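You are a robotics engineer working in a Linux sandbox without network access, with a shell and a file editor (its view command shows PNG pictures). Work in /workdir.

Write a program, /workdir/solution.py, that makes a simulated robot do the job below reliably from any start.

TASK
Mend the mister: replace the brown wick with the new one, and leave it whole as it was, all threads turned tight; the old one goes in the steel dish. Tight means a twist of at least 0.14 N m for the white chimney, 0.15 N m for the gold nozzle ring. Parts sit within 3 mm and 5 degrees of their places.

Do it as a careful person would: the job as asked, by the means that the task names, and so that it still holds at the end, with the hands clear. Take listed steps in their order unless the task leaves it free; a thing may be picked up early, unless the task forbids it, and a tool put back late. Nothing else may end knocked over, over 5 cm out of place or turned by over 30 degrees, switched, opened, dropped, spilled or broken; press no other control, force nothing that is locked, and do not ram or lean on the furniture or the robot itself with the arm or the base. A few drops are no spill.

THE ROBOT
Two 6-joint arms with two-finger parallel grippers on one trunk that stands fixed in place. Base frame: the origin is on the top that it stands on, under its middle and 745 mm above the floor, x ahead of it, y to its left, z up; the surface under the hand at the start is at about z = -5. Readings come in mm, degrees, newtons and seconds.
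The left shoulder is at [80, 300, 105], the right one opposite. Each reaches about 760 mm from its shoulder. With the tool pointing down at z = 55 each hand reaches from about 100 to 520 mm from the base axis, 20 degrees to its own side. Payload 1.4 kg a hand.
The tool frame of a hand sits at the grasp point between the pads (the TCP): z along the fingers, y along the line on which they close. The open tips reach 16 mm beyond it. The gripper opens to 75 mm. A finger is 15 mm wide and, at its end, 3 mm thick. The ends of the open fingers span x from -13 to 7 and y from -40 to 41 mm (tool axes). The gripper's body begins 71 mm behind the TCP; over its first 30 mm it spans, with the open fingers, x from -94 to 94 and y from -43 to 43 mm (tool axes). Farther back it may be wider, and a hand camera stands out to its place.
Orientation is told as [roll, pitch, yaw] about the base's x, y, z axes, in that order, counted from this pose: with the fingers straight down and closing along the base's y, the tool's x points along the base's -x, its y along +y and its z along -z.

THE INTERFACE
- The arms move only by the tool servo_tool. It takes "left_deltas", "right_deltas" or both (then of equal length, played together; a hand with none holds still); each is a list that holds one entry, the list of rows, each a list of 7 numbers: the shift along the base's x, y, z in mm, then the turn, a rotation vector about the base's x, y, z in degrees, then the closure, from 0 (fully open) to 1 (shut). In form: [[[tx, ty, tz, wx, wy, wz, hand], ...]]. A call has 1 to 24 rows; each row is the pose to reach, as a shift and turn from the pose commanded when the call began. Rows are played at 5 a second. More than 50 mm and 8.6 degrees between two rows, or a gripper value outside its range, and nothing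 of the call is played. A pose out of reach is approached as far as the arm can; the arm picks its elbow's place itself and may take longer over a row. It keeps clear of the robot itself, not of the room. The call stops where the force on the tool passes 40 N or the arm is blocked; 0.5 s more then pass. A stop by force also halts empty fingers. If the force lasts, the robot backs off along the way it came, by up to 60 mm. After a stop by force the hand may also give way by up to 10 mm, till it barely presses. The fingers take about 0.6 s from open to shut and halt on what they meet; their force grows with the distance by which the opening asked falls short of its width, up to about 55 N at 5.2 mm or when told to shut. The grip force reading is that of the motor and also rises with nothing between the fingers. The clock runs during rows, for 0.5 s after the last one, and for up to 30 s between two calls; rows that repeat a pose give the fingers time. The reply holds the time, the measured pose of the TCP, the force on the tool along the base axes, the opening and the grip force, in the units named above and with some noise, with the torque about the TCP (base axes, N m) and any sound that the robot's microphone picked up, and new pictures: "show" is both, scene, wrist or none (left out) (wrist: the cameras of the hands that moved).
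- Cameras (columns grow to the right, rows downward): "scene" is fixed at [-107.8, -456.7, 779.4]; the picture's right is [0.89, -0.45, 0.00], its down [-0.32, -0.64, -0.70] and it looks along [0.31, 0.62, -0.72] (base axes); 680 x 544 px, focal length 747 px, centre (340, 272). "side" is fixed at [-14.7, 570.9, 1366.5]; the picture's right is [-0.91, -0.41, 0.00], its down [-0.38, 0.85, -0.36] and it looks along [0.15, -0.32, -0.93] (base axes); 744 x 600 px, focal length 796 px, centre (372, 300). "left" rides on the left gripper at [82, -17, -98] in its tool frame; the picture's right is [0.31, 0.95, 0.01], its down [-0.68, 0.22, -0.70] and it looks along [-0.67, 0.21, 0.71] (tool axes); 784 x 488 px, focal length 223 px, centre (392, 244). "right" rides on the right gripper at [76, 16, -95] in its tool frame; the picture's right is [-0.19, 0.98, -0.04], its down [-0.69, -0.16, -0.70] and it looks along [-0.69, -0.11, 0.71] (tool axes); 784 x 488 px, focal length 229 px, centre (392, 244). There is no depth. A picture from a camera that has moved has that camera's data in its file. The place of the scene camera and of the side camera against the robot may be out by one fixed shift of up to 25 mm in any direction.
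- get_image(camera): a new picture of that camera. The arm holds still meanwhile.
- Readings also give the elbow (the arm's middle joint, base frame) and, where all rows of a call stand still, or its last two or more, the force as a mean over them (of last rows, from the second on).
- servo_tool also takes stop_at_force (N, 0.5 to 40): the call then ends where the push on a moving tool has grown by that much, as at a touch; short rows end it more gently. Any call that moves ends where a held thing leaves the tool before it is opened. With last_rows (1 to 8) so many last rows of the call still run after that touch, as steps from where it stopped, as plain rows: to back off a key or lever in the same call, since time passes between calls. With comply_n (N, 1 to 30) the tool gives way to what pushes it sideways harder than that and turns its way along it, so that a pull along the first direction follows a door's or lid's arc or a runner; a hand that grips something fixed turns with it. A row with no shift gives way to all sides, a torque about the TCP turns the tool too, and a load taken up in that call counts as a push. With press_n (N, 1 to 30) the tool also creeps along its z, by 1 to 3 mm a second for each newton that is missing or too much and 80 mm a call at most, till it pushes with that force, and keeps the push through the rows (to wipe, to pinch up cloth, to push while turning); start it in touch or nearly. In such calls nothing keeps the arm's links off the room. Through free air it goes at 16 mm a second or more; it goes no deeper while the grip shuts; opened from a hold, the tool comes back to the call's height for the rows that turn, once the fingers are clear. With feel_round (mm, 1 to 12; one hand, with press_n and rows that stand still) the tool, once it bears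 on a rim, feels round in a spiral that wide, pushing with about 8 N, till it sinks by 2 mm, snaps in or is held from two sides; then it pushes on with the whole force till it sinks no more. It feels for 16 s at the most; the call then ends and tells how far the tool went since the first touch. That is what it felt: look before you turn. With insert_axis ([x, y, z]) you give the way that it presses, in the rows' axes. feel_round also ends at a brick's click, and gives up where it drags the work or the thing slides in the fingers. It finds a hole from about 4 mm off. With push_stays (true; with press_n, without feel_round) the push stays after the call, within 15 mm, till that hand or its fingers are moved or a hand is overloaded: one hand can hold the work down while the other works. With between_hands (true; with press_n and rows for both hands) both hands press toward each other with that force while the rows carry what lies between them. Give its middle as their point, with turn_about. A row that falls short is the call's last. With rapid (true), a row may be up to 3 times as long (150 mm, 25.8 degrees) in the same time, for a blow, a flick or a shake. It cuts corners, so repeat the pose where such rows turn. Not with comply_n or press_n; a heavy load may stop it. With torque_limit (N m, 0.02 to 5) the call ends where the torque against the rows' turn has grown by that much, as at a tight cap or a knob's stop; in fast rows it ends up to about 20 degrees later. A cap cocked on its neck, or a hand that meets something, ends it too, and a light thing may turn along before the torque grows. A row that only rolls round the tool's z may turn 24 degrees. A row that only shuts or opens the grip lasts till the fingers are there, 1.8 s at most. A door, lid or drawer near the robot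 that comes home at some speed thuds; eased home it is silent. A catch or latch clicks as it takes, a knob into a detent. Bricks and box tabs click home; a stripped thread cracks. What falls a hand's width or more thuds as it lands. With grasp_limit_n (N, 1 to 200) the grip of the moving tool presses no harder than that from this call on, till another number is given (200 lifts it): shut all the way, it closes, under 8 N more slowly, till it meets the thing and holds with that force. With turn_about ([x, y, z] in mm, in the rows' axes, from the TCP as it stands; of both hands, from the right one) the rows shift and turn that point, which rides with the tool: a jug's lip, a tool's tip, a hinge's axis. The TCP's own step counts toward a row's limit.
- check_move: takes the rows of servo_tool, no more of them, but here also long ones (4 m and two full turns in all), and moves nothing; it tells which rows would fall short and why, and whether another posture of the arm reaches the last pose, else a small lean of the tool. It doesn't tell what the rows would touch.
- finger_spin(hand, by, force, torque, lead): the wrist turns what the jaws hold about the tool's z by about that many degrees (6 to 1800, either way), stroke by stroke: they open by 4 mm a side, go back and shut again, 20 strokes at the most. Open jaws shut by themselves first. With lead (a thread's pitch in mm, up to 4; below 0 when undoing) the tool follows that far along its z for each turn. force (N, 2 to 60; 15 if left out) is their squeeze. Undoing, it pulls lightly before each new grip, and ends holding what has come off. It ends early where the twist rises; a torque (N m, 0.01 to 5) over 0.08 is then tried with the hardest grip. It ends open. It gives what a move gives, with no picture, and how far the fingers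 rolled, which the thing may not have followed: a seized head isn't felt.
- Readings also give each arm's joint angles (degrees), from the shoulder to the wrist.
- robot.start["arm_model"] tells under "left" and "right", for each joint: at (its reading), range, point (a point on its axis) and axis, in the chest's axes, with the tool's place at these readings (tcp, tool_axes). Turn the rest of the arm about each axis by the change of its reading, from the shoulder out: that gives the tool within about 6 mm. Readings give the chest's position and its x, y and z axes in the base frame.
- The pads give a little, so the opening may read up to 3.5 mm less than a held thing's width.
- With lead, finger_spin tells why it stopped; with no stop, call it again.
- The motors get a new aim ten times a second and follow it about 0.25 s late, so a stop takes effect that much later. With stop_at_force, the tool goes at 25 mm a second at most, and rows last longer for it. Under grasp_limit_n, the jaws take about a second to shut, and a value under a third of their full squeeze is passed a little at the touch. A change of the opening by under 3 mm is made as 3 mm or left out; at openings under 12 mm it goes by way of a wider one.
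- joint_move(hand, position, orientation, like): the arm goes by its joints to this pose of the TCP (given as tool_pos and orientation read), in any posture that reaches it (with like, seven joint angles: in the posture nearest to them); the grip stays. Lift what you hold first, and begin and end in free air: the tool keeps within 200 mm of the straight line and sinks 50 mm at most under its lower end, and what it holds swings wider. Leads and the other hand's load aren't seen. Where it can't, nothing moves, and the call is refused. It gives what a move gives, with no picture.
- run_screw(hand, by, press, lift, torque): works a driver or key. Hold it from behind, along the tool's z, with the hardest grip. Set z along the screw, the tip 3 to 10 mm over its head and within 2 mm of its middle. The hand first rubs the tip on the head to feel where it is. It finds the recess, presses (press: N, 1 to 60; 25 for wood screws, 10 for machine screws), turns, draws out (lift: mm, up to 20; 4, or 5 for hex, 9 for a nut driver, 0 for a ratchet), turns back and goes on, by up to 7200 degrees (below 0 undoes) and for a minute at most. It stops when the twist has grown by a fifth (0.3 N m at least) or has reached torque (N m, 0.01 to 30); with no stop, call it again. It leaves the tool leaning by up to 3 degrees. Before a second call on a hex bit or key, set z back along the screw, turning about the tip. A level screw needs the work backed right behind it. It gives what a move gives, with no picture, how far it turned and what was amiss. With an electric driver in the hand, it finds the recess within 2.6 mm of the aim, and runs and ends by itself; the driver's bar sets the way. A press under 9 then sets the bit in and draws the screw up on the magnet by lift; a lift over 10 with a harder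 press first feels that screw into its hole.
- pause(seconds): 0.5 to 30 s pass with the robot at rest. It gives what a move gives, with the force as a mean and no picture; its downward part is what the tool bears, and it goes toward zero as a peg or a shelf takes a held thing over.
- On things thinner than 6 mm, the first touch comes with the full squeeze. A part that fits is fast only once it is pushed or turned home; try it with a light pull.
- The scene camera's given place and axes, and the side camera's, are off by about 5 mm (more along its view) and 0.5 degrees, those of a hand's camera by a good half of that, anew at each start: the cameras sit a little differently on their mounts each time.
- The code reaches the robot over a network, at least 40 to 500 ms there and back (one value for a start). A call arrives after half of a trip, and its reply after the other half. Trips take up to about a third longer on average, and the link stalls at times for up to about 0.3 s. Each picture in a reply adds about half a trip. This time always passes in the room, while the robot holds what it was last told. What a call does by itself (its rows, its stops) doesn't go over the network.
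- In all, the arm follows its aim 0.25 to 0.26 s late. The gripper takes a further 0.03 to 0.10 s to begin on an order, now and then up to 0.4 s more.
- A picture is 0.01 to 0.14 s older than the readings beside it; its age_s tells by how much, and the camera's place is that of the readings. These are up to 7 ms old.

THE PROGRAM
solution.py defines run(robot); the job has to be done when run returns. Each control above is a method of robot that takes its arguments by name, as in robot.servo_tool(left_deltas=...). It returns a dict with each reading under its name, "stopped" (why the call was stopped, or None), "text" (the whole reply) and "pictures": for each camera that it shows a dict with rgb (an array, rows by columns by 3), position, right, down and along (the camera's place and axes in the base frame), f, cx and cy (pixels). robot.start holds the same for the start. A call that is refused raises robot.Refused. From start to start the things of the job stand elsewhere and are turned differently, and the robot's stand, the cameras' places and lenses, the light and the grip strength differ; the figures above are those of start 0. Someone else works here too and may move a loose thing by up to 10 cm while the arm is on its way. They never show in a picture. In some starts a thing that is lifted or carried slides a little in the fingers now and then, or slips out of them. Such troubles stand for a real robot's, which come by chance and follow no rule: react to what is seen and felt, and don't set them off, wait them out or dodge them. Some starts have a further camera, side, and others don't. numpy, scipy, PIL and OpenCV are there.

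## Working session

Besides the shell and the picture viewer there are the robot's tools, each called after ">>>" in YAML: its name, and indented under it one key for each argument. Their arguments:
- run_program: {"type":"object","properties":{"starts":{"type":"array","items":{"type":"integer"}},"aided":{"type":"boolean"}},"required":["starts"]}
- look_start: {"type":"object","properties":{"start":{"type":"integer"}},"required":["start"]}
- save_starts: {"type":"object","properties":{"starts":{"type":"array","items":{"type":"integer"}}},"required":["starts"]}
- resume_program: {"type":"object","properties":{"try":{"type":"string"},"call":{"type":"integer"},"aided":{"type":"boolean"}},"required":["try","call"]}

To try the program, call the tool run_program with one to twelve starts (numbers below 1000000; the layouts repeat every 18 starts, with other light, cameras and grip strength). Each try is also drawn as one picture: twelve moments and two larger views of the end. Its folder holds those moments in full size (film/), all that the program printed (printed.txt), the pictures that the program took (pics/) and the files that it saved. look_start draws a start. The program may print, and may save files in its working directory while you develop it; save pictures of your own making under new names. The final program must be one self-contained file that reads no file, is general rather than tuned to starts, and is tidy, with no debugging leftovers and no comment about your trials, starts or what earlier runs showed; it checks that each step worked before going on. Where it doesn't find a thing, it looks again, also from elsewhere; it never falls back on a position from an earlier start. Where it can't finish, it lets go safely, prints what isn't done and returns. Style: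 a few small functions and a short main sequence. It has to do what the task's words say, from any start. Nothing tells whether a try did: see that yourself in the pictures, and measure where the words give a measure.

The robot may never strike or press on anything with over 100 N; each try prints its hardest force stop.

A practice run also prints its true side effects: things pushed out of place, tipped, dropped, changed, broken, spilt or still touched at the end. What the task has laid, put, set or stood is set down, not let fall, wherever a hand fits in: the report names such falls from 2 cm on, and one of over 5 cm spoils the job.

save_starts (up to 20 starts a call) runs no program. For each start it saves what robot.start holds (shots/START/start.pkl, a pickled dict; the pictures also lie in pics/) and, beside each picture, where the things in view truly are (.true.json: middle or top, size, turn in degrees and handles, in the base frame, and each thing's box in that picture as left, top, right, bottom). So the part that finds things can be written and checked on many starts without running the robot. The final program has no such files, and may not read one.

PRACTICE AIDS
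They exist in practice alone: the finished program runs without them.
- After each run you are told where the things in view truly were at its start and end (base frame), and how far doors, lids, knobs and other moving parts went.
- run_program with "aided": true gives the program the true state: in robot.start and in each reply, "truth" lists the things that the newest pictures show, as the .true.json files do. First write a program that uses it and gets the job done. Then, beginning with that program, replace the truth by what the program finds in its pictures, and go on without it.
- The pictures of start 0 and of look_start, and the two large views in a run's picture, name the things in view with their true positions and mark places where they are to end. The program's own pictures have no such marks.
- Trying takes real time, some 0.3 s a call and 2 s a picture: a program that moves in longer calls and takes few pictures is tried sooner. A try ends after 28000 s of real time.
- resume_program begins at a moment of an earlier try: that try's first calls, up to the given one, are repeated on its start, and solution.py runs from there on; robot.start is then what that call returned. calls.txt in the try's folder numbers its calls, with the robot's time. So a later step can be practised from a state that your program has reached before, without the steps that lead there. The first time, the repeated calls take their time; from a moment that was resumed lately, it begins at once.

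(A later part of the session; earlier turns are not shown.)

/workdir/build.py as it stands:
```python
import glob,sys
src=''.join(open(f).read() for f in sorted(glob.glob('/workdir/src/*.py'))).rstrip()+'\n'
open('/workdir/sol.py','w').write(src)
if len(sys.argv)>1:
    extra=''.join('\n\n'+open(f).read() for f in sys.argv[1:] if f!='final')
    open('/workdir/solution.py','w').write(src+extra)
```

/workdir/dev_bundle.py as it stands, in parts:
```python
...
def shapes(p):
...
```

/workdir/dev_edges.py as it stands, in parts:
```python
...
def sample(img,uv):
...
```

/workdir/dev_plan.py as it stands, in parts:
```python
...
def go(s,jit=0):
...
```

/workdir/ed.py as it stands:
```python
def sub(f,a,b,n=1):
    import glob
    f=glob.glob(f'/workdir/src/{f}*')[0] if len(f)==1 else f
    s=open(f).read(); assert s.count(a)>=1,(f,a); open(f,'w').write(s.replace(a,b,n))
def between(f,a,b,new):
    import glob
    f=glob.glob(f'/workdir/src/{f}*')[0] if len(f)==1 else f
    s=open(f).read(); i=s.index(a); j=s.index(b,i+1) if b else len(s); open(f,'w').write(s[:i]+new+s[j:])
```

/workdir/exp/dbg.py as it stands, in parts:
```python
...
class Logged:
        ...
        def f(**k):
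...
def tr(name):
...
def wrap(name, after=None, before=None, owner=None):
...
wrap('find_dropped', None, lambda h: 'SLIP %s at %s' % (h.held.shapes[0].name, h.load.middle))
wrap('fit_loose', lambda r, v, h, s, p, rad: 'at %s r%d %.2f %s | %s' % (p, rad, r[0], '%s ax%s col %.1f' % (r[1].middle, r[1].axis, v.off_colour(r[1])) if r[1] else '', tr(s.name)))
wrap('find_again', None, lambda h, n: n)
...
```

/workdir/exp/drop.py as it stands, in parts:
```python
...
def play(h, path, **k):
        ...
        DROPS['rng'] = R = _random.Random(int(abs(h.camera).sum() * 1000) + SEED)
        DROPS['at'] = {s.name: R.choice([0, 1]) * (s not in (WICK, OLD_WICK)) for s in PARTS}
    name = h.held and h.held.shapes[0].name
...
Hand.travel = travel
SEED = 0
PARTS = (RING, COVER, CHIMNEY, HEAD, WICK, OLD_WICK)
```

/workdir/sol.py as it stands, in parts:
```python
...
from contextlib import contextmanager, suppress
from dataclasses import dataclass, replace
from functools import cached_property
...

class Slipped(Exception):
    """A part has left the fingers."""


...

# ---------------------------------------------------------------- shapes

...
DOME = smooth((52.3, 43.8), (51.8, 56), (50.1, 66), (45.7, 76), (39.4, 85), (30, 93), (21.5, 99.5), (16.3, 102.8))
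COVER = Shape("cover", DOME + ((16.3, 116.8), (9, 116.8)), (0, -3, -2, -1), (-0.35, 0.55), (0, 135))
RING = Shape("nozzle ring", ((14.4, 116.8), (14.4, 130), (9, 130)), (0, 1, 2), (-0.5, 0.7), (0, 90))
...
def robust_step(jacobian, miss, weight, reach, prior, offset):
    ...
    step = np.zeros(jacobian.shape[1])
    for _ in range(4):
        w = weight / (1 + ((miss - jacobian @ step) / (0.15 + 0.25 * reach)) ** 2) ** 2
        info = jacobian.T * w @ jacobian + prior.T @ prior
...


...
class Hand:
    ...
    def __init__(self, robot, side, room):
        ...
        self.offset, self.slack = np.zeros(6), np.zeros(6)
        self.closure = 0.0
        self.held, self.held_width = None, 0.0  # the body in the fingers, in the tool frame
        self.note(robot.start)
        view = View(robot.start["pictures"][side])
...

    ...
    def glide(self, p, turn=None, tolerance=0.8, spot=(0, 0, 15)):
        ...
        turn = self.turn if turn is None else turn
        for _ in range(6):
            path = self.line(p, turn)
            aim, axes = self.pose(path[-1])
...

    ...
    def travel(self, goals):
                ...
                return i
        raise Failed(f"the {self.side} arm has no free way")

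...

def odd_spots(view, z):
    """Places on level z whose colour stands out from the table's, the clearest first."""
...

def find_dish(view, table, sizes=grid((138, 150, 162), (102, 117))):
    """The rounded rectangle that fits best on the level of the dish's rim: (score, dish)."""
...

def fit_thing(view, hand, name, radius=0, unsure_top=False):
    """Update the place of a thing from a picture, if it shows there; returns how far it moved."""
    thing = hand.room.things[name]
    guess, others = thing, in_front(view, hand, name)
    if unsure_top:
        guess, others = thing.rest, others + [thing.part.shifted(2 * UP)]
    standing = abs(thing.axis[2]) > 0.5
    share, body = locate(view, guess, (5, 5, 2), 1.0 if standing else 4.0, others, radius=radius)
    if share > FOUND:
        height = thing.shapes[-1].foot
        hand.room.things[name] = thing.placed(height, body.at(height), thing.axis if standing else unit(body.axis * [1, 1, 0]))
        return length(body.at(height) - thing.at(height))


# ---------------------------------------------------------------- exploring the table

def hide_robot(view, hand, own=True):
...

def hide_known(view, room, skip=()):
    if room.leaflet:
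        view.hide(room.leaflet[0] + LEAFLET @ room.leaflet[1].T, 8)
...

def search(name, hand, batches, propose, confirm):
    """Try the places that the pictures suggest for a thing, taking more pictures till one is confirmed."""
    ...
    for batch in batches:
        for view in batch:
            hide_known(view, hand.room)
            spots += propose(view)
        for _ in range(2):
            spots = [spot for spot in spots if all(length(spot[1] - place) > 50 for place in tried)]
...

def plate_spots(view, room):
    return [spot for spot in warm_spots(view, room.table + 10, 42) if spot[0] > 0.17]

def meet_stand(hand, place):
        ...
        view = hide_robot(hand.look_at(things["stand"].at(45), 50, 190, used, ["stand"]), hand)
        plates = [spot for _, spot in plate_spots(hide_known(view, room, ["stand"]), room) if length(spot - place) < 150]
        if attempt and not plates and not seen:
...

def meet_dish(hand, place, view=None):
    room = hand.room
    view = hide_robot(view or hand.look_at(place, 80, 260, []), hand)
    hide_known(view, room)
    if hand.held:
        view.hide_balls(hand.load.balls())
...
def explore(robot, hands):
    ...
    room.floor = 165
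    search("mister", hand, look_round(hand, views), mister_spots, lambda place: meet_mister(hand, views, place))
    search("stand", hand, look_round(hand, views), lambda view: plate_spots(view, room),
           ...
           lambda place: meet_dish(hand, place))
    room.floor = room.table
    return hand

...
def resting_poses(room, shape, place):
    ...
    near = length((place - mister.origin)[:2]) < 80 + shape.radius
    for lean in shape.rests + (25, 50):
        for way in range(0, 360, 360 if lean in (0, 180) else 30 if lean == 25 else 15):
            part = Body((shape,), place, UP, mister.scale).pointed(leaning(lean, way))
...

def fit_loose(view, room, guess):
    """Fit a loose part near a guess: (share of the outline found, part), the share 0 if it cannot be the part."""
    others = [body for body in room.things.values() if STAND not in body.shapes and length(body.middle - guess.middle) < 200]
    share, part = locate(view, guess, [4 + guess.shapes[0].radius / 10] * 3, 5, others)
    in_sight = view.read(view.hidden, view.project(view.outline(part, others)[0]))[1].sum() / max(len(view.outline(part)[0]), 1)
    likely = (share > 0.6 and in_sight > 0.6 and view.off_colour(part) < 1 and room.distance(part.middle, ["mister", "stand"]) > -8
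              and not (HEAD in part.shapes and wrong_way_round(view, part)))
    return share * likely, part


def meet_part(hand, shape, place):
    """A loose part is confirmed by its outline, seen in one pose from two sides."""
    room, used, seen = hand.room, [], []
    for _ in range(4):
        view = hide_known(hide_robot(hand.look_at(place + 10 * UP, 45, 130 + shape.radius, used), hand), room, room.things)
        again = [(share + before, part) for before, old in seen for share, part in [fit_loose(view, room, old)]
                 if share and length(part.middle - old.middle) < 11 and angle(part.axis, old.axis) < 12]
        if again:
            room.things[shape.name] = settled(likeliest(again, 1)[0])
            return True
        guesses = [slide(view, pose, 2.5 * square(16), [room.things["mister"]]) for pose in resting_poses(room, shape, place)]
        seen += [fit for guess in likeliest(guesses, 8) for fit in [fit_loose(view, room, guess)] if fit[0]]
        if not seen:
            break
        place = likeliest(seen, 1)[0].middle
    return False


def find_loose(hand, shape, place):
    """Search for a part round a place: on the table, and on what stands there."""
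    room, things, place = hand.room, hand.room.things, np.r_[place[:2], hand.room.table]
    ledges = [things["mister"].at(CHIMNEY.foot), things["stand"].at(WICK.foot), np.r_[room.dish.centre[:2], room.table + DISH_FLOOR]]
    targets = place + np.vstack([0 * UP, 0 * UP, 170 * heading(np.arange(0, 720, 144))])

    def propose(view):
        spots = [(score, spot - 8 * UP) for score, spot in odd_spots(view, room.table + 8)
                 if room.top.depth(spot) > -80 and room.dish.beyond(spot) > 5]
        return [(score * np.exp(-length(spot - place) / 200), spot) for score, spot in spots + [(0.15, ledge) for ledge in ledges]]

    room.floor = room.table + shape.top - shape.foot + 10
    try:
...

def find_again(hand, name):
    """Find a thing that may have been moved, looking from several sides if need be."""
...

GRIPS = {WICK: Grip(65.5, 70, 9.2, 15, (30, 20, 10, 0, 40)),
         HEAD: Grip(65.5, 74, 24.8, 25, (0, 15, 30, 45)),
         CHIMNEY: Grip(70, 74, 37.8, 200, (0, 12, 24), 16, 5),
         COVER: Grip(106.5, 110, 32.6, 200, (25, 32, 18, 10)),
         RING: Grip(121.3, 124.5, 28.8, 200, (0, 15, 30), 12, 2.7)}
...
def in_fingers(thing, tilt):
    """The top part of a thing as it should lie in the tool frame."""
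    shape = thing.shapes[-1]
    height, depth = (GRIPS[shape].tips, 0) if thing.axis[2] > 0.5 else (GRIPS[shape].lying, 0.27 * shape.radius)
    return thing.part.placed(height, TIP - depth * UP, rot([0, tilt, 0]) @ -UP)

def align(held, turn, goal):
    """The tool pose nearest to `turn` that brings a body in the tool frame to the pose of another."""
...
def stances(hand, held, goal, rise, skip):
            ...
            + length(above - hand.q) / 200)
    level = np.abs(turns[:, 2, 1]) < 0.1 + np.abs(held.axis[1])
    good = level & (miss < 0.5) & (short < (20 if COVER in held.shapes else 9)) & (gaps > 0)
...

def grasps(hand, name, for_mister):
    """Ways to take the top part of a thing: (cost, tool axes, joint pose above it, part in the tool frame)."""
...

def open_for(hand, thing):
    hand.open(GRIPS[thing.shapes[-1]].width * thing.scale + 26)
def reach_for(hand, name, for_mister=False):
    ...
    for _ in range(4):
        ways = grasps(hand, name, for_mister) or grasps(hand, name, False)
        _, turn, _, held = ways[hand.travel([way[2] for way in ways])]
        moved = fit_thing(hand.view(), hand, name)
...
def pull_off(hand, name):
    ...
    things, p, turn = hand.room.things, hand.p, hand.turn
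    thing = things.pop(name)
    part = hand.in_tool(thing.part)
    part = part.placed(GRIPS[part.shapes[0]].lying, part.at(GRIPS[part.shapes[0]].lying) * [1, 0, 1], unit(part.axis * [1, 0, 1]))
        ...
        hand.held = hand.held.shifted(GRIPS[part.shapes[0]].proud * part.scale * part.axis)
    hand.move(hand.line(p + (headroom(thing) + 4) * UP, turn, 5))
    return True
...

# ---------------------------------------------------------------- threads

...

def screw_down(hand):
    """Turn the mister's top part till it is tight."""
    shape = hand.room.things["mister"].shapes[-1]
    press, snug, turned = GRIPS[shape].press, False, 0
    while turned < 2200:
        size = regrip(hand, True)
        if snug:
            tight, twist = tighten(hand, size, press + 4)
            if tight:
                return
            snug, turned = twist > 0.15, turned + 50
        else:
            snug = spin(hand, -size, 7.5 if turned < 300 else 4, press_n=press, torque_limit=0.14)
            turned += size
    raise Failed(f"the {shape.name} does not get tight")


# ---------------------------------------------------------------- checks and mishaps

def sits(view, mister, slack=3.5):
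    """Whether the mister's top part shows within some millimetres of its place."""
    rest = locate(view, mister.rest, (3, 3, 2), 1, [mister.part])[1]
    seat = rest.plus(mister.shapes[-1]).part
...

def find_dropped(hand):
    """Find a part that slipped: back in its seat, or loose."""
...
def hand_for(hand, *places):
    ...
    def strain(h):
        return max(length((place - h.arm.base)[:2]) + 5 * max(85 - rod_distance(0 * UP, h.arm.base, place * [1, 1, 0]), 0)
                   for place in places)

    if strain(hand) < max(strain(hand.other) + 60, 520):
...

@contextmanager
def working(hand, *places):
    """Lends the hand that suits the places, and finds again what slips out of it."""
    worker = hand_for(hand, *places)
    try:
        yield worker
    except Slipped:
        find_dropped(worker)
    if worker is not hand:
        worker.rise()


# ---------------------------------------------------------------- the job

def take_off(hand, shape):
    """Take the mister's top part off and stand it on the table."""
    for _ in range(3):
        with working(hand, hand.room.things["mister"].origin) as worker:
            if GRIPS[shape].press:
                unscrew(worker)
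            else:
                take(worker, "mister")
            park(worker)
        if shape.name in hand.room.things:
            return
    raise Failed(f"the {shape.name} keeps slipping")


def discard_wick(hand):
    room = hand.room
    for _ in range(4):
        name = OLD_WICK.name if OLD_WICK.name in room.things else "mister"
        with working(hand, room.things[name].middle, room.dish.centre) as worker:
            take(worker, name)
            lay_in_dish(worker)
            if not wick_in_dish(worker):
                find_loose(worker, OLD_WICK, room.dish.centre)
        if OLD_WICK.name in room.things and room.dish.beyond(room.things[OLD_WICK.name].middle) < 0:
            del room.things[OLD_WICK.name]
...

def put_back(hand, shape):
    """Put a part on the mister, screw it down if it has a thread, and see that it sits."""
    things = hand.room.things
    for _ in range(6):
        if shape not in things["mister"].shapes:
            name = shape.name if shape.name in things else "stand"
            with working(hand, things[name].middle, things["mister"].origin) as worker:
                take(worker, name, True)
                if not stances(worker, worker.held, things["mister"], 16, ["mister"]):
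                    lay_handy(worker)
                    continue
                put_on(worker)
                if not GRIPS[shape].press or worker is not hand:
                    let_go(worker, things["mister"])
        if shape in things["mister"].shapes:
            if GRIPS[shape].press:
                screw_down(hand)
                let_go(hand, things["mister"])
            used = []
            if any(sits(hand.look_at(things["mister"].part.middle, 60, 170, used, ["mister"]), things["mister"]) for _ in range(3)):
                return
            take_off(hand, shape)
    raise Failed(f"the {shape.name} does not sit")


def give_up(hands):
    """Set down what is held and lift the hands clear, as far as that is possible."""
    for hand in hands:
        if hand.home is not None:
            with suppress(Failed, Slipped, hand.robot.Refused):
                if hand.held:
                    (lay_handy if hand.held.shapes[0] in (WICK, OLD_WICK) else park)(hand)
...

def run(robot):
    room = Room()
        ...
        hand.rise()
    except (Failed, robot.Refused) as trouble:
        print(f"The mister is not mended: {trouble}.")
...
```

View /workdir/m1.png

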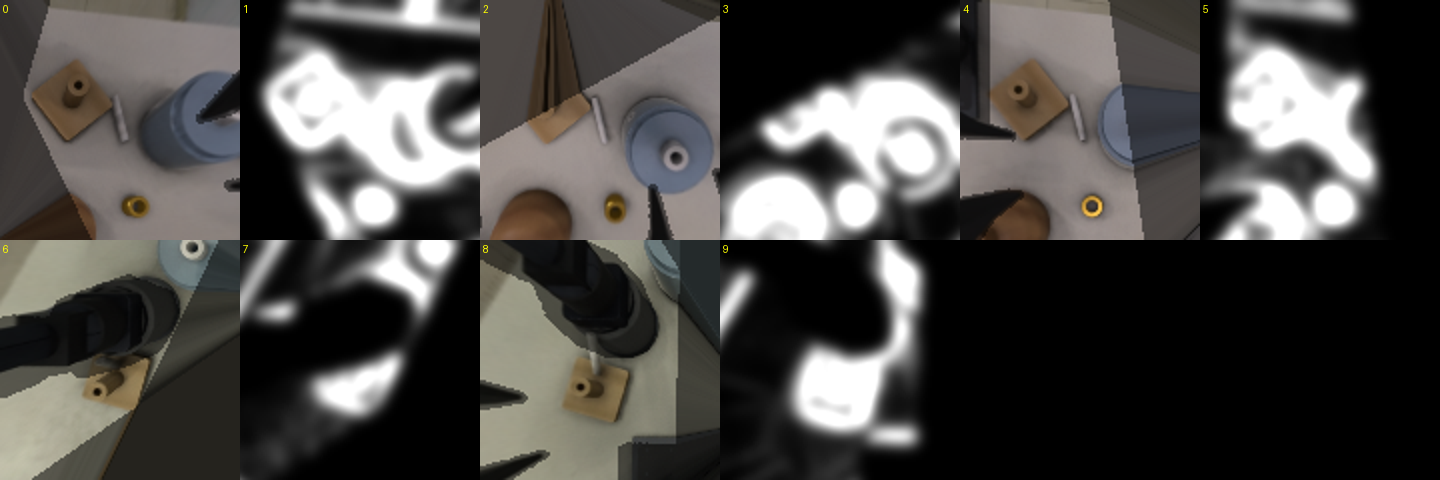

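```bash
cd /workdir && python3 - <<'E'
from ed import *
sub('a','''class Slipped(Exception):''','''class NoWay(Failed):
    """An arm cannot get to where it should."""


class Slipped(Exception):''')
sub('a',"from dataclasses","from copy import copy\nfrom dataclasses")
sub('e','raise Failed(f"the {self.side} arm has no free way")','raise NoWay(f"the {self.side} arm has no free way")')
sub('e',"        self.closure = 0.0\n","        self.closure = 0.0\n        self.balked = 0  # how often in a row it found no way to a part\n")
between('f',"def odd_spots(","def find_dish(",'''def edgy_spots(view, z):
    """Places on level z where edges crowd, each with its score."""
    top = view.overhead(z)
    score = cv2.GaussianBlur(length(top.edge_map(0.8)) * (top.hidden == 0), (0, 0), 3.5)
    v, u = np.nonzero((score == cv2.dilate(score, np.ones((17, 17)))) & (score > 0.3))
    return list(zip(score[v, u], top.ground(np.c_[u, v], z)))


''')
between('f',"def fit_thing(","# ------",'''def fit_thing(view, hand, name, radius=0, unsure_top=False):
    """Update the place of a thing from a picture, if it shows there; returns how far it moved."""
    thing = hand.room.things[name]
    guess, others = thing, in_front(view, hand, name)
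    if unsure_top:
        guess, others = thing.rest, others + [thing.part.shifted(2 * UP)]
    upright = abs(thing.axis[2]) > 0.999
    slack = (5, 5, 2 if upright and name != "stand" else 5)
    share, body = locate(view, guess, slack, 1.0 if upright else 4.0, others, radius=radius)
    if share > FOUND:
        height = thing.shapes[-1].foot if upright else thing.shapes[-1].top
        hand.room.things[name] = settled(thing.placed(height, body.at(height), thing.axis if upright else body.axis))
        return length(body.at(height) - thing.at(height))


''')
sub('f','''def hide_known(view, room, skip=()):
''','''def without_known(view, room, skip=()):
    """A copy of a picture in which the things found so far are hidden."""
    view = copy(view)
    view.hidden = view.hidden.copy()
''')
sub('f','''def search(name, hand, batches, propose, confirm):''','''def search(name, batches, propose, confirm):''')
sub('f','''        for view in batch:
            hide_known(view, hand.room)
            spots += propose(view)
''','''        spots += sum(map(propose, batch), [])
''')
sub('f',"warm_spots(view, room.table + 10, 42) if","warm_spots(without_known(view, room, [\"stand\"]), room.table + 10, 42) if")
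sub('f','plate_spots(hide_known(view, room, ["stand"]), room)','plate_spots(view, room)')
sub('f','''    view = hide_robot(view or hand.look_at(place, 80, 260, []), hand)
    hide_known(view, room)
''','''    view = without_known(hide_robot(view or hand.look_at(place, 80, 260, []), hand), room)
''')
sub('f',"def meet_dish(",'''def dish_spots(view, room):
    score, dish = find_dish(without_known(view, room), room.table)
    return [(score, dish.centre)] if score > 0.25 else []


def meet_dish(''')
between('f','    search("mister"',"    room.floor = room.table\n",'''    search("mister", look_round(hand, views), lambda view: mister_spots(without_known(view, room)),
           lambda place: meet_mister(hand, views, place))
    search("stand", look_round(hand, views), lambda view: plate_spots(view, room), lambda place: meet_stand(hand, place))
    search("dish", look_round(hand, views), lambda view: dish_spots(view, room), lambda place: meet_dish(hand, place))
''')
sub('b',", (0, 135))",")")
sub('f',"shape.rests + (25, 50):","shape.rests + (24, 47, 70):")
sub('f',"30 if lean == 25","30 if lean == 24")
between('f',"def fit_loose(","def find_again(",'''def fit_loose(view, room, guess):
    """Fit a loose part near a guess: (score, part), the score 0 if it cannot be the part."""
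    others = [body for body in room.things.values() if STAND not in body.shapes and length(body.middle - guess.middle) < 200]
    share, part = locate(view, guess, [4 + guess.shapes[0].radius / 10] * 3, 5, others)
    in_sight = view.read(view.hidden, view.project(view.outline(part, others)[0]))[1].sum()
    likely = (share > 0.62 and in_sight > 0.6 * len(view.outline(part)[0]) and view.off_colour(part) < 1
              and not (HEAD in part.shapes and wrong_way_round(view, part)))
    return likely * (share - 0.08 * (settled(part) is part)), part


def loose_fits(view, room, shape, place, n):
    """Up to n fits of a loose part within some centimetres of a place."""
    shifts = 2.5 * square(16)
    shifts = shifts[room.distance(np.r_[place[:2], room.table + 10] + shifts, ["mister", "stand"]) > shape.radius / 4 - 8]
    poses = resting_poses(room, shape, place) if len(shifts) else []
    guesses = likeliest([slide(view, pose, shifts, [room.things["mister"]]) for pose in poses], n)
    return [fit for fit in (fit_loose(view, room, guess) for guess in guesses) if fit[0]]


def meet_part(hand, shape, place):
    """A loose part is confirmed by its outline, seen in one pose from two sides."""
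    room, used, seen = hand.room, [], []
    for attempt in range(4):
        view = hide_robot(hand.look_at(place, 45, 130 + shape.radius, used), hand)
        again = [(score + before, part) for before, old in seen for score, part in [fit_loose(view, room, old)]
                 if score + before > 1.4 and length(part.middle - old.middle) < 11 and angle(part.axis, old.axis) < 12]
        if again:
            room.things[shape.name] = settled(likeliest(again, 1)[0])
            return True
        seen += loose_fits(view, room, shape, place, 8)
        if seen:
            place = likeliest(seen, 1)[0].middle
        elif attempt:
            break
    return False


def find_loose(hand, shape, place):
    """Search for a part round a place: on the table, and on what stands there."""
    room, place = hand.room, np.r_[place[:2], hand.room.table]
    targets = place + np.vstack([0 * UP, 0 * UP, 170 * heading(np.arange(0, 720, 144)), 0 * UP])

    def propose(view):
        spots = edgy_spots(without_known(view, room, ["stand"]), room.table + 8) + [(0.7, room.things["mister"].origin)]
        spots = [(score * np.exp(-length(spot - place) / 400), spot) for score, spot in spots if room.top.depth(spot) > -80]
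        return [(score, part.middle) for spot in likeliest(spots, 8) for score, part in loose_fits(view, room, shape, spot, 3)]

    room.floor = room.table + shape.top - shape.foot + 10
    try:
        search(shape.name, look_round(hand, [], targets, 270), propose, lambda spot: meet_part(hand, shape, spot))
    finally:
        room.floor = room.table


''')
# job
sub('g',"Grip(65.5, 70, 9.2","Grip(64.5, 70, 9.2")
sub('g',"Grip(106.5, 110","Grip(105, 110")
between('g',"    shape = thing.shapes[-1]\n    height, depth","def align(",'''    shape, axis = thing.shapes[-1], rot([0, tilt, 0]) @ -UP
    if thing.axis[2] > 0.5:
        return thing.part.placed(GRIPS[shape].tips, TIP + [min(tilt / 6, 5), 0, 0], axis)
    return thing.part.placed(GRIPS[shape].lying, TIP - 0.27 * shape.radius * UP, axis)


''')
sub('g',"level = np.abs(turns[:, 2, 1]) < 0.1 + np.abs(held.axis[1])","level = np.abs(turns[:, 2, 1]) < (0.45 if goal.axis[2] > 0.5 else 0.1)")
between('g',"def grasps(","def open_for(",'''def lift(things, name):
    """The same for a named thing, which may hang on the mister."""
    thing, mister = things[name], things["mister"]
    hangs = thing is not mister and length((thing.middle - mister.origin)[:2]) < thing.shapes[-1].radius + 10
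    return headroom(thing) + hangs * (mister.top[2] - thing.lowest)


def grasps(hand, name, for_mister):
    """Ways to take the top part of a thing: (cost, tool axes, joint pose above it, part in the tool frame, thing).

    A wick that lies may be taken by either end, which then counts as its top.
    """
    things, ways = hand.room.things, []
    thing, mister, shape = things[name], things["mister"], things[name].shapes[-1]
    skip = [name] + ["stand"] * (name != "mister" and bool(length(thing.middle - things["stand"].foot) < 110))
    ends, rise = [thing], thing.scale * shape.radius + 25
    if thing.axis[2] > 0.5:
        rise = max(lift(things, name), thing.scale * (shape.top - GRIPS[shape].tips) + 14)
        tilts = (0,) if name == "mister" and GRIPS[shape].press else GRIPS[shape].tilts
    elif thing.axis[2] < -0.5:
        tilts = (145, -145, 155, -155)
    else:
        tilts = (55, -55, 62, -62, 68, -68, 80, -80, 100, -100)
        ends += [thing.pointed(-thing.axis)] * (shape in (WICK, OLD_WICK))
    for (rank, tilt), end in product(enumerate(tilts), ends):
        held = in_fingers(end, tilt)
        if for_mister:
            rank += (stances(hand, held, mister, headroom(mister.plus(shape)), ["mister"]) + [(40,)])[0][0]
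        ways += [(cost + rank, turn, q, held, end) for cost, turn, q in stances(hand, held, end, rise, skip)]
    return sorted(ways, key=lambda way: way[0])


''')
sub('g','''        ways = grasps(hand, name, for_mister) or grasps(hand, name, False)
        _, turn, _, held = ways''','''        ways = grasps(hand, name, for_mister)
        _, turn, _, held, things[name] = ways''')
sub('g',"    thing = things.pop(name)\n","    rise, thing = lift(things, name) + 4, things.pop(name)\n")
sub('g',"hand.line(p + (headroom(thing) + 4) * UP, turn, 5)","hand.line(p + rise * UP, turn, 5)")
sub('g','''# ---------------------------------------------------------------- threads''','''def set_down(hand):
    """Stand the held part on the table or, if it is a wick or held unsuitably for that, lay it there."""
    if hand.held.shapes[0] not in (WICK, OLD_WICK):
        with suppress(NoWay):
            return park(hand)
    lay_handy(hand)


# ---------------------------------------------------------------- threads''')
between('g',"def screw_down(","# ------",'''def screw_down(hand):
    """Turn the mister's top part till it is tight, and let go. Returns False if it got tight too soon: it is cocked."""
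    shape = hand.room.things["mister"].shapes[-1]
    press, snug, tight, turned = GRIPS[shape].press, False, False, 0
    for _ in range(40):
        size = regrip(hand, True)
        before = hand.turn
        if snug:
            tight, twist = tighten(hand, size, press + 4)
            snug = twist > 0.15
        else:
            snug = spin(hand, -size, 7.5 if turned < 300 else 4, press_n=press, torque_limit=0.14)
        turned += length(rotvec(hand.turn @ before.T))
        if tight:
            let_go(hand, hand.room.things["mister"])
            return turned > 400
        if turned > 2200:
            break
    raise Failed(f"the {shape.name} does not get tight")


''')
sub('g','''        return max(length((place - h.arm.base)[:2]) + 5 * max(85 - rod_distance(0 * UP, h.arm.base, place * [1, 1, 0]), 0)
                   for place in places)
''','''        flat = np.multiply(places, [1, 1, 0])
        behind_trunk = np.maximum(85 - rod_distance(0 * UP, h.arm.base, flat), 0)
        return max(length(flat - h.arm.base) + 5 * behind_trunk) + 400 * h.balked
''')
between('g',"@contextmanager","def discard_wick(",'''@contextmanager
def working(hand, *places):
    """Lends the hand that suits the places. What it cannot deliver is set down, what slips is found again."""
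    worker = hand_for(hand, *places)
    try:
        try:
            yield worker
            hand.balked = hand.other.balked = 0
        except NoWay:
            if worker.held:
                set_down(worker)
            else:
                worker.balked += 1
    except Slipped:
        find_dropped(worker)
    if worker is not hand:
        worker.rise()


# ---------------------------------------------------------------- the job

def take_off(hand, shape):
    """Take the mister's top part off and stand it on the table."""
    things = hand.room.things
    for _ in range(6):
        name = shape.name if shape.name in things else "mister"
        with working(hand, things[name].middle) as worker:
            if name == "mister" and GRIPS[shape].press:
                unscrew(worker)
            else:
                take(worker, name)
            set_down(worker)
        if shape.name in things and things["mister"].local(things[shape.name].middle)[0] > TANK.radius + shape.radius + 6:
            return
    raise Failed(f"the {shape.name} could not be taken off")


''')
sub('g',"    for _ in range(4):\n        name = OLD_WICK.name","    for _ in range(6):\n        name = OLD_WICK.name")
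between('g',"def put_back(","def run(",'''def put_back(hand, shape):
    """Put a part on the mister, screw it down if it has a thread, and see that it sits."""
    things, threaded = hand.room.things, GRIPS[shape].press > 0
    for _ in range(8):
        if shape not in things["mister"].shapes:
            name = shape.name if shape.name in things else "stand"
            with working(hand, things[name].middle, things["mister"].origin) as worker:
                take(worker, name, True)
                put_on(worker)
                if not threaded or worker is not hand:
                    let_go(worker, things["mister"])
        if shape in things["mister"].shapes:
            if (not threaded or screw_down(hand)) and seen_in_place(hand):
                return
            take_off(hand, shape)
    raise Failed(f"the {shape.name} does not sit")


def give_up(hands):
    """Set down what is held and lift the hands clear, as far as that is possible."""
    for hand in hands:
        if hand.held:
            with suppress(Exception):
                set_down(hand)
        if hand.home is not None:
            with suppress(Exception):
                let_go(hand)
                hand.rise()


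''')
sub('g',"def find_dropped(",'''def seen_in_place(hand):
    mister, used = hand.room.things["mister"], []
    return any(sits(hand.look_at(mister.part.middle, 60, 170, used, ["mister"]), mister) for _ in range(3))


def find_dropped(''')
sub('g',"except (Failed, robot.Refused) as trouble:","except Exception as trouble:")
# debug
sub('exp/dbg.py',"wrap('fit_loose', lambda r, v, h, s, p, rad: 'at %s r%d %.2f %s | %s' % (p, rad, r[0], '%s ax%s col %.1f' % (r[1].middle, r[1].axis, v.off_colour(r[1])) if r[1] else '', tr(s.name)))",
"""def pose(b): return '%s t%.0f w%.0f' % (b.middle.round(), angle(b.axis, UP), bearing(b.axis))
wrap('loose_fits', lambda r, v, room, s, p, n: 'n%d at %s %s | %s' % (n, p.round(), '; '.join('%.2f %s' % (a, pose(b)) for a, b in sorted(r, key=lambda f: -f[0])[:2]), tr(s.name)) if r or n > 3 else 'spin ')
wrap('meet_part', lambda r, h, s, p: '%s %s %s' % (r, pose(h.room.things[s.name]) if r else '', tr(s.name)))
wrap('screw_down', lambda r, h: r)
wrap('set_down', None, lambda h: '')""")
E
python3 build.py exp/dbg.py exp/drop.py && grep -n "hide_known\|odd_spots" sol.py; cat dev_plan.py | head -70
```

```text
"""Planning check on a perfect kinematic fake robot with perfect vision."""
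import sys,pickle,time,traceback
import sol
from sol import *
from lay import truth
np.set_printoptions(precision=1,suppress=True,linewidth=200)
class Fake:
    Refused=KeyError
    def __init__(s,st):
        s.start=st;s.r={k:v for k,v in st.items() if k not in('pictures',)};s.arm={k:Arm(st,k) for k in('left','right')};s.n=0;s.w=None;s.rows=0
    def get_image(s,camera): s.n+=1;return s.start
    def servo_tool(s,**k):
        side='left' if 'left_deltas' in k else 'right';rows=np.array(k[side+'_deltas'][0]);A=s.arm[side];r=s.r=dict(s.r);s.rows+=len(rows)
        assert len(rows)<=24
        z=np.vstack([np.zeros(7),rows]);R=rot(z[:,3:6]);assert length(np.diff(z[:,:3],axis=0)).max()<50 and length(rotvec(R[1:]@R[:-1].transpose(0,2,1))).max()<8.6,'row'
        p0=np.array(r[side+'_tool_pos']);R0=Rotation.from_euler('xyz',r[side+'_orientation'],degrees=True).as_matrix()@DOWN
        q=np.array(r[side+'_joint angles'])[A.used]
        for row in rows[::3].tolist()+[rows[-1]]: q=A.solve(p0+row[:3],rot(row[3:6])@R0,A.range,q)[0][0]
        (p,),(T,),_,_=A.chain(q[None]);r[side+'_tool_pos']=p;r[side+'_orientation']=Rotation.from_matrix(T@DOWN).as_euler('xyz',degrees=True)
        r[side+'_joint angles']=np.insert(q,2,0);r[side+'_width']=75*(1-rows[-1][6]) if rows[-1][6]<1 else s.w
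        r['stopped']='tq' if 'torque_limit' in k else None;r[side+'_ft_torque']=[0,0,1];return r
def go(s,jit=0):
    T=truth(s);st=pickle.load(open(f'shots/{s}/start.pkl','rb'));rb=Fake(st);out=[];rng=np.random.default_rng(s+jit)
    Hand.FRICTION=np.zeros(6)
    def explore(robot,hands):
        room=hands[0].room;t=T['mister tank'];sc=t['size'][0]/105;o=np.r_[t['centre'][:2],t['foot_top_z'][0]];room.table=room.floor=o[2]
        room.things['mister']=Body(STACK,o,UP,sc);room.cover(o,100,170)
        w=np.r_[T['new wick']['centre'][:2],o[2]-3*sc];room.things['stand']=Body((STAND,WICK),w,UP,sc);room.cover(w,50,110)
        d=T['steel dish'];room.dish=Dish(np.r_[d['centre'][:2],o[2]+21],d['yaw'],d['size'][:2]);room.cover(room.dish.centre,90,120)
        l=T.get('mister leaflet',{'centre':[-230,-265],'yaw':85});room.leaflet=(np.r_[l['centre'][:2],o[2]],rot(UP*l['yaw']));room.cover(room.leaflet[0]+LEAFLET@room.leaflet[1].T,-10,0)
        h=min(hands,key=lambda h:length(h.arm.base-o));h.rise();out.append(h.side[0]);return h
    sol.explore=explore;sol.fit_thing=lambda *a,**k:0.0;sol.sits=lambda *a:True;sol.wick_in_dish=lambda h:True;sol.locate=lambda v,g,*a,**k:(1,g);sol.fit_held=lambda *a:None;sol.meet_dish=lambda *a:True
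    sol.calibrate=lambda *a:out.append('OTHER') or True
    Hand.view=lambda h:None
    def lower(h,p,turn,*a):
        h.move(h.line(p,turn));out.append('\n   %s@%s g%.0f'%(h.held.shapes[0].name[:6],h.load.foot[:2].round(),h.clearance(h.q[None],['mister'],True)[0])+(' fall%.0f'%(h.load.middle[2]-h.room.table-13) if h.held.shapes[0] is OLD_WICK else ''));return 0
    sol.lower=lower
    def cl(h,n,held):
        rb.w=GRIPS[held.shapes[0]].width*held.scale;x='[t%.0f g%.0f]'%(angle(held.axis,-UP),h.clearance(h.q[None],[n],True)[0])
        if n!='mister' or not GRIPS[held.shapes[0]].press: out.append(x)
        return clasp(h,n,held)
    sol.clasp=cl
    def sr(*a):
        r=stroke_range(*a)
        if r[1]<175 and 'R%d'%r[1] not in out: out.append('R%d'%r[1])
        return r
    sol.stroke_range=sr
    t0=time.time()
    try: run(rb)
    except Exception: out.append(traceback.format_exc()[-600:])
    print(s,' '.join(out).replace('\n   ','| '),'rows',rb.rows,'%.0fs'%(time.time()-t0),flush=True)
for s in sys.argv[1:]: go(int(s))
```

```bash
cd /workdir && python3 - <<'E'
from ed import *
sub('exp/drop.py',"for s in PARTS}","for s in R.sample(PARTS, N)}")
sub('exp/drop.py',"SEED = 0","SEED = 1; N = 3")
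E
python3 build.py exp/dbg.py exp/drop.py && python3 -c "import solution"; cat > sm.sh <<'E'
#!/bin/bash
# short summary of mishaps in runs
for d in runs/$1*; do echo "== $d"; grep -h "SLIP\|meet_part\|lay_handy\|clasp False\|screw_down False\|call_in\|Failed\|NoWay\|Error\|END\|sits.*False" $d/dbg.txt | cut -c1-${2:-150} | sed 's/  */ /g' | head -${3:-30}; done
E
chmod +x sm.sh
```

```text
(no output)
```

>>> run_program:
  starts: [0,12,2,5,7,13]
  aided: true

```text
start 0: the program ran to its end; ended at 798 s after 360 calls; force stops 0; side effects: none; picture: runs/020_start0/film.png
truly, at the start (base frame, mm): mister tank middle [179.0, 45.0, 25.0], turned -55.0 degrees; new wick middle [131.0, -126.0, 36.0], turned 101.0 degrees; wooden cover middle [179.0, 45.0, 76.0], turned -55.0 degrees; white chimney middle [179.0, 45.0, 83.0], turned -55.0 degrees; gold nozzle ring middle [179.0, 45.0, 119.0], turned -55.0 degrees; mist dish top [289.0, 498.0, -1.0], turned -84.0 degrees; mister leaflet middle [515.0, 155.0, 128.0], turned -93.0 degrees; steel dish middle [289.0, 498.0, 6.0], turned -84.0 degrees; wick stand middle [112.0, -118.0, 11.0], turned -109.0 degrees
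truly, at the end (base frame, mm): mister tank middle [178.0, 44.0, 25.0], turned -56.0 degrees; new wick middle [174.0, -16.0, 28.0], turned 110.0 degrees; black mist head middle [316.0, 321.0, 6.0], turned 44.0 degrees; wooden cover middle [277.0, 196.0, 32.0], turned 23.0 degrees; white chimney middle [293.0, -53.0, 34.0], turned -144.0 degrees; gold nozzle ring middle [307.0, 70.0, 2.0], turned -159.0 degrees; brown wick middle [288.0, 474.0, 4.0], turned 18.0 degrees; mist dish top [289.0, 498.0, -1.0], turned -84.0 degrees; mister leaflet middle [515.0, 155.0, 128.0], turned -93.0 degrees; wick stand middle [111.0, -119.0, 11.0], turned -110.0 degrees; steel dish middle [289.0, 498.0, 6.0], turned -84.0 degrees
The mister is not mended: the fingers did not get hold of the new wick.
[' cover at [2', ' old wick at', ' new wick at']  360   798 END cpu 129 pics 62

start 12: the program ran to its end; ended at 609 s after 231 calls; force stops 0; side effects: none; picture: runs/020_start12/film.png
truly, at the start (base frame, mm): mister tank middle [145.0, 75.0, 30.0], turned -155.0 degrees; new wick middle [89.0, -102.0, 41.0], turned 114.0 degrees; wooden cover middle [145.0, 75.0, 82.0], turned -155.0 degrees; white chimney middle [145.0, 75.0, 89.0], turned -155.0 degrees; gold nozzle ring middle [145.0, 75.0, 126.0], turned -155.0 degrees; mist dish top [168.0, 553.0, 2.0], turned -57.0 degrees; mister leaflet middle [450.0, 201.0, 131.0], turned -97.0 degrees; steel dish middle [168.0, 553.0, 9.0], turned -57.0 degrees; wick stand middle [105.0, -120.0, 15.0], turned -81.0 degrees
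truly, at the end (base frame, mm): mister tank middle [146.0, 75.0, 30.0], turned -154.0 degrees; new wick middle [89.0, -102.0, 41.0], turned 114.0 degrees; black mist head middle [147.0, 74.0, 72.0], turned -153.0 degrees; wooden cover middle [231.0, 225.0, 36.0], turned 164.0 degrees; white chimney middle [321.0, 62.0, 33.0], turned 47.0 degrees; gold nozzle ring middle [260.0, 361.0, 5.0], turned -179.0 degrees; mist dish top [168.0, 553.0, 2.0], turned -57.0 degrees; mister leaflet middle [450.0, 201.0, 131.0], turned -97.0 degrees; wick stand middle [105.0, -120.0, 15.0], turned -81.0 degrees; steel dish middle [168.0, 553.0, 9.0], turned -57.0 degrees
The mister is not mended: the chimney was not found.
[' chimney at ']  231   608 END cpu 162 pics 40

start 2: the program ran to its end; ended at 853 s after 393 calls; force stops 0; side effects: none; picture: runs/020_start2/film.png
truly, at the start (base frame, mm): mister tank middle [339.0, 163.0, 28.0], turned -130.0 degrees; new wick middle [207.0, 206.0, 39.0], turned -117.0 degrees; wooden cover middle [339.0, 163.0, 80.0], turned -130.0 degrees; white chimney middle [339.0, 163.0, 88.0], turned -130.0 degrees; gold nozzle ring middle [339.0, 163.0, 125.0], turned -130.0 degrees; mist dish top [746.0, 62.0, 0.0], turned 162.0 degrees; mister leaflet middle [459.0, -159.0, 129.0], turned 175.0 degrees; wick stand middle [180.0, 214.0, 12.0], turned -143.0 degrees; steel dish middle [746.0, 62.0, 7.0], turned 162.0 degrees
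truly, at the end (base frame, mm): mister tank middle [339.0, 163.0, 28.0], turned -130.0 degrees; new wick middle [339.0, 163.0, 42.0], turned -178.0 degrees; black mist head middle [374.0, 143.0, 59.0], turned -128.0 degrees; wooden cover middle [151.0, 29.0, 34.0], turned -160.0 degrees; white chimney middle [529.0, 38.0, 14.0], turned -176.0 degrees; gold nozzle ring middle [271.0, 59.0, 3.0], turned 83.0 degrees; brown wick middle [761.0, 57.0, 5.0], turned 29.0 degrees; mist dish top [746.0, 62.0, 0.0], turned 162.0 degrees; mister leaflet middle [459.0, -159.0, 129.0], turned 175.0 degrees; wick stand middle [180.0, 214.0, 12.0], turned -143.0 degrees
The mister is not mended: the mist head was not found.
[' chimney at ', ' mist head a']  393   853 END cpu 157 pics 67

start 5: the program ran to its end; ended at 396 s after 149 calls; force stops 0; side effects: none; picture: runs/020_start5/film.png
truly, at the start (base frame, mm): mister tank middle [375.0, 241.0, 31.0], turned 149.0 degrees; new wick middle [162.0, 167.0, 43.0], turned -164.0 degrees; wooden cover middle [375.0, 241.0, 84.0], turned 149.0 degrees; white chimney middle [375.0, 241.0, 91.0], turned 149.0 degrees; gold nozzle ring middle [375.0, 241.0, 129.0], turned 149.0 degrees; mist dish top [735.0, 180.0, 4.0], turned 171.0 degrees; mister leaflet middle [454.0, -116.0, 133.0], turned 174.0 degrees; wick stand middle [150.0, 150.0, 16.0], turned -160.0 degrees; steel dish middle [735.0, 180.0, 11.0], turned 171.0 degrees
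truly, at the end (base frame, mm): mister tank middle [375.0, 241.0, 31.0], turned 149.0 degrees; new wick middle [162.0, 167.0, 43.0], turned -164.0 degrees; wooden cover middle [375.0, 241.0, 84.0], turned 149.0 degrees; white chimney middle [375.0, 241.0, 91.0], turned 149.0 degrees; gold nozzle ring middle [381.0, 176.0, 15.0], turned -162.0 degrees; mist dish top [735.0, 180.0, 4.0], turned 171.0 degrees; mister leaflet middle [454.0, -116.0, 133.0], turned 174.0 degrees; wick stand middle [150.0, 150.0, 16.0], turned -160.0 degrees
The mister is not mended: the nozzle ring could not be taken off.
[' nozzle ring']  149   396 END cpu 88 pics 28

start 7: the simulator could not run this start; take another

start 13: the program ran to its end; ended at 711 s after 350 calls; force stops 0; side effects: none; picture: runs/020_start13/film.png
truly, at the start (base frame, mm): mister tank middle [180.0, 86.0, 27.0], turned -54.0 degrees; new wick middle [145.0, -54.0, 39.0], turned -46.0 degrees; wooden cover middle [180.0, 86.0, 80.0], turned -54.0 degrees; white chimney middle [180.0, 86.0, 88.0], turned -54.0 degrees; gold nozzle ring middle [180.0, 86.0, 125.0], turned -54.0 degrees; mist dish top [144.0, 475.0, 0.0], turned -70.0 degrees; mister leaflet middle [447.0, 242.0, 129.0], turned -99.0 degrees; steel dish middle [144.0, 475.0, 6.0], turned -70.0 degrees; wick stand middle [166.0, -74.0, 12.0], turned -73.0 degrees
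truly, at the end (base frame, mm): mister tank middle [180.0, 86.0, 27.0], turned -54.0 degrees; new wick middle [170.0, 12.0, 30.0], turned -26.0 degrees; black mist head middle [293.0, 58.0, 9.0], turned -140.0 degrees; wooden cover middle [326.0, -64.0, 34.0], turned -55.0 degrees; white chimney middle [220.0, 221.0, 36.0], turned -98.0 degrees; gold nozzle ring middle [253.0, 323.0, 3.0], turned -77.0 degrees; mist dish top [142.0, 476.0, 0.0], turned -70.0 degrees; mister leaflet middle [447.0, 242.0, 129.0], turned -99.0 degrees; steel dish middle [142.0, 476.0, 6.0], turned -70.0 degrees
The mister is not mended: the new wick does not sit.
[' mist head a', ' new wick at']  350   711 END cpu 120 pics 64
```

```bash
cd /workdir && ./sm.sh 020 150 16; ls runs/020_start7; awk '/SLIP/{f=1} f' runs/020_start12/dbg.txt | cut -c1-200 | head -14;  awk '/SLIP mist/{f=1} f' runs/020_start2/dbg.txt | cut -c1-200 | grep loose | head -8
```

```text
== runs/020_start0
 124 306 find_dropped SLIP cover at [266. 208.4 67.9]
 132 351 meet_part True [280. 205. 37.] t0 w0 T[277. 196. 32.] t0 y23.0
 260 595 find_dropped SLIP old wick at [319.1 320.7 141.9]
 268 615 meet_part True [350. 318. 4.] t90 w70 T[348. 309. 0.] t90 y-21.0
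 316 705 find_dropped SLIP new wick at [185.5 22.3 110.5]
 320 712 sits new wick False [0.81, 0.53] off [-3.1 3. -9.4] lean 3.7
 322 719 sits new wick False [0.83, 0.42] off [ 2.2 0.3 -5.4] lean 2.7
 332 750 meet_part True [140. -81. 7.] t90 w162 T[174. -16. 28.] t0 y110.0
 338 760 clasp False F[-1.2 4.4 0.5] Tz0.02 w36.5 miss [1.3 0.2 9.1]
 347 774 clasp False F[ 0.2 -0.9 0.8] Tz0.03 w36.5 miss [2.7 0.7 9.6]
 355 786 clasp False F[-1.2 3. 0.9] Tz0.03 w36.7 miss [ 1.2 0. 10.3]
 raise Failed(f"the fingers did not get hold of the {name}")
<run_path>.Failed: the fingers did not get hold of the new wick
 360 798 END
== runs/020_start12
 203 444 find_dropped SLIP chimney at [214.6 79.2 190.8]
 207 450 sits chimney False [0.8, 0.16] off [ 3.5 0.2 10. ] lean 1.4
 209 457 sits chimney False [0.89, 0.29] off [ 0.3 -1.1 -8.7] lean 1.8
 search(shape.name, look_round(hand, [], targets, 270), propose, lambda spot: meet_part(hand, shape, spot))
 raise Failed(f"the {name} was not found")
<run_path>.Failed: the chimney was not found
 231 608 END
== runs/020_start13
 231 452 find_dropped SLIP mist head at [222.3 102.8 124.8]
 235 458 sits mist head False [0.86, 0.51] off [ -5.8 -2.6 -13.2] lean 1.8
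 237 464 sits mist head False [0.84, 0.53] off [ 5.5 -2.4 -13.4] lean 3.0
 243 481 meet_part True [282. 59. 18.] t90 w-48 T[293. 58. 9.] t88 y-140.0
 289 556 find_dropped SLIP new wick at [163.5 43.3 119.8]
 293 562 sits new wick False [0.84, 0.48] off [-0.2 0.6 -1.8] lean 1.3
 295 569 sits new wick False [0.81, 0.59] off [-1.6 -1. -3.5] lean 0.7
 305 602 meet_part False T[170. 12. 30.] t0 y-26.0
 309 613 meet_part False T[170. 12. 30.] t0 y-26.0
 315 631 meet_part True [324. 186. 19.] t90 w81 T[170. 12. 30.] t0 y-26.0
 317 637 call_in right
 337 692 call_in right
 341 698 call_in right
 raise Failed(f"the {shape.name} does not sit")
<run_path>.Failed: the new wick does not sit
 350 711 END
== runs/020_start2
 225 482 find_dropped SLIP chimney at [418.4 60.3 91.5]
 233 519 meet_part True [530. 47. 17.] t105 w65 T[529. 38. 14.] t105 y-176.0
 350 696 find_dropped SLIP mist head at [337.1 166.5 105. ]
 354 701 sits mist head False [0.74, 0.43] off [-3.9 -1.1 -8.5] lean 0.9
 356 709 sits mist head False [0.86, 0.55] off [ 5.9 1.1 -11.6] lean 2.7
 370 763 meet_part False T[374. 143. 59.] t0 y-128.0
 383 818 meet_part False T[374. 143. 59.] t0 y-128.0 old
 387 831 meet_part False T[374. 143. 59.] t0 y-128.0 old
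 search(shape.name, look_round(hand, [], targets, 270), propose, lambda spot: meet_part(hand, shape, spot))
 raise Failed(f"the {name} was not found")
<run_path>.Failed: the mist head was not found
 393 853 END
== runs/020_start5
 108 276 find_dropped SLIP nozzle ring at [322.4 159.5 160.5]
 116 303 meet_part True [390. 180. 14.] t90 w107 T[381. 176. 15.] t90 y-162.0
 118 310 call_in right
 140 382 call_in right
 raise Failed(f"the {shape.name} could not be taken off")
<run_path>.Failed: the nozzle ring could not be taken off
 149 396 END
 203   444 find_dropped SLIP chimney at [214.6  79.2 190.8]
 207   450    fit_thing mister r30 0.52 moved None at [157.7  73.3  31.7] T[146.  75.  30.] t0 y-154.0
 207   450    sits chimney False [0.8, 0.16] off [ 3.5  0.2 10. ] lean 1.4
 207   450    fit_thing mister r30 0.71 moved 0.6 at [158.   73.8  32. ] T[146.  75.  30.] t0 y-154.0
 209   457    fit_thing mister r30 0.67 moved 1.8 at [159.2  73.9  33.3] T[146.  75.  30.] t0 y-154.0
 209   457    sits chimney False [0.89, 0.29] off [ 0.3 -1.1 -8.7] lean 1.8
 209   457    fit_thing mister r30 0.78 moved 1.8 at [159.3  73.8  33.3] T[146.  75.  30.] t0 y-154.0
 227   583 give_up FAILED ~~~~~~~^^^^^^^
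  File "solution.py", line 1755, in working
    find_dropped(worker)
    ~~~~~~~~~~~~^^^^^^^^
  File "solution.py", line 1865, in w
    r = f(*a, **k)
  File "solution.py", line 1702, in find_dropped
 362   733    loose_fits n3 at [406. 188.   8.] 0.59 [366. 158.  44.] t25 w-154 | T[374. 143.  59.] t0 y-128.0
 364   741    loose_fits n8 at [366. 158.  44.] 0.58 [356. 146.  43.] t22 w32; 0.57 [359. 145.  47.] t23 w57 | T[374. 143.  59.] t0 y-128.0
 366   749    loose_fits n8 at [356. 146.  43.] 0.75 [393. 158.  41.] t1 w153; 0.56 [390. 159.  44.] t20 w153 | T[374. 143.  59.] t0 y-128.0
 368   756    loose_fits n8 at [393. 158.  41.] 0.68 [369. 151.  47.] t44 w150; 0.61 [371. 150.  49.] t44 w152 | T[374. 143.  59.] t0 y-128.0
 370   763    loose_fits n8 at [393. 158.  41.]  | T[374. 143.  59.] t0 y-128.0
 379   803    loose_fits n3 at [488.  31.   8.] 0.67 [516.  11.  21.] t69 w-151; 0.66 [516.  10.  21.] t70 w-165 | T[374. 143.  59.] t0 y-128.0
 379   803    loose_fits n3 at [298.  52.   8.] 0.71 [272.  57.  16.] t92 w120 | T[374. 143.  59.] t0 y-128.0
 381   811    loose_fits n8 at [516.  11.  21.]  | T[374. 143.  59.] t0 y-128.0 oldls: cannot access 'runs/020_start7': No such file or directory
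```

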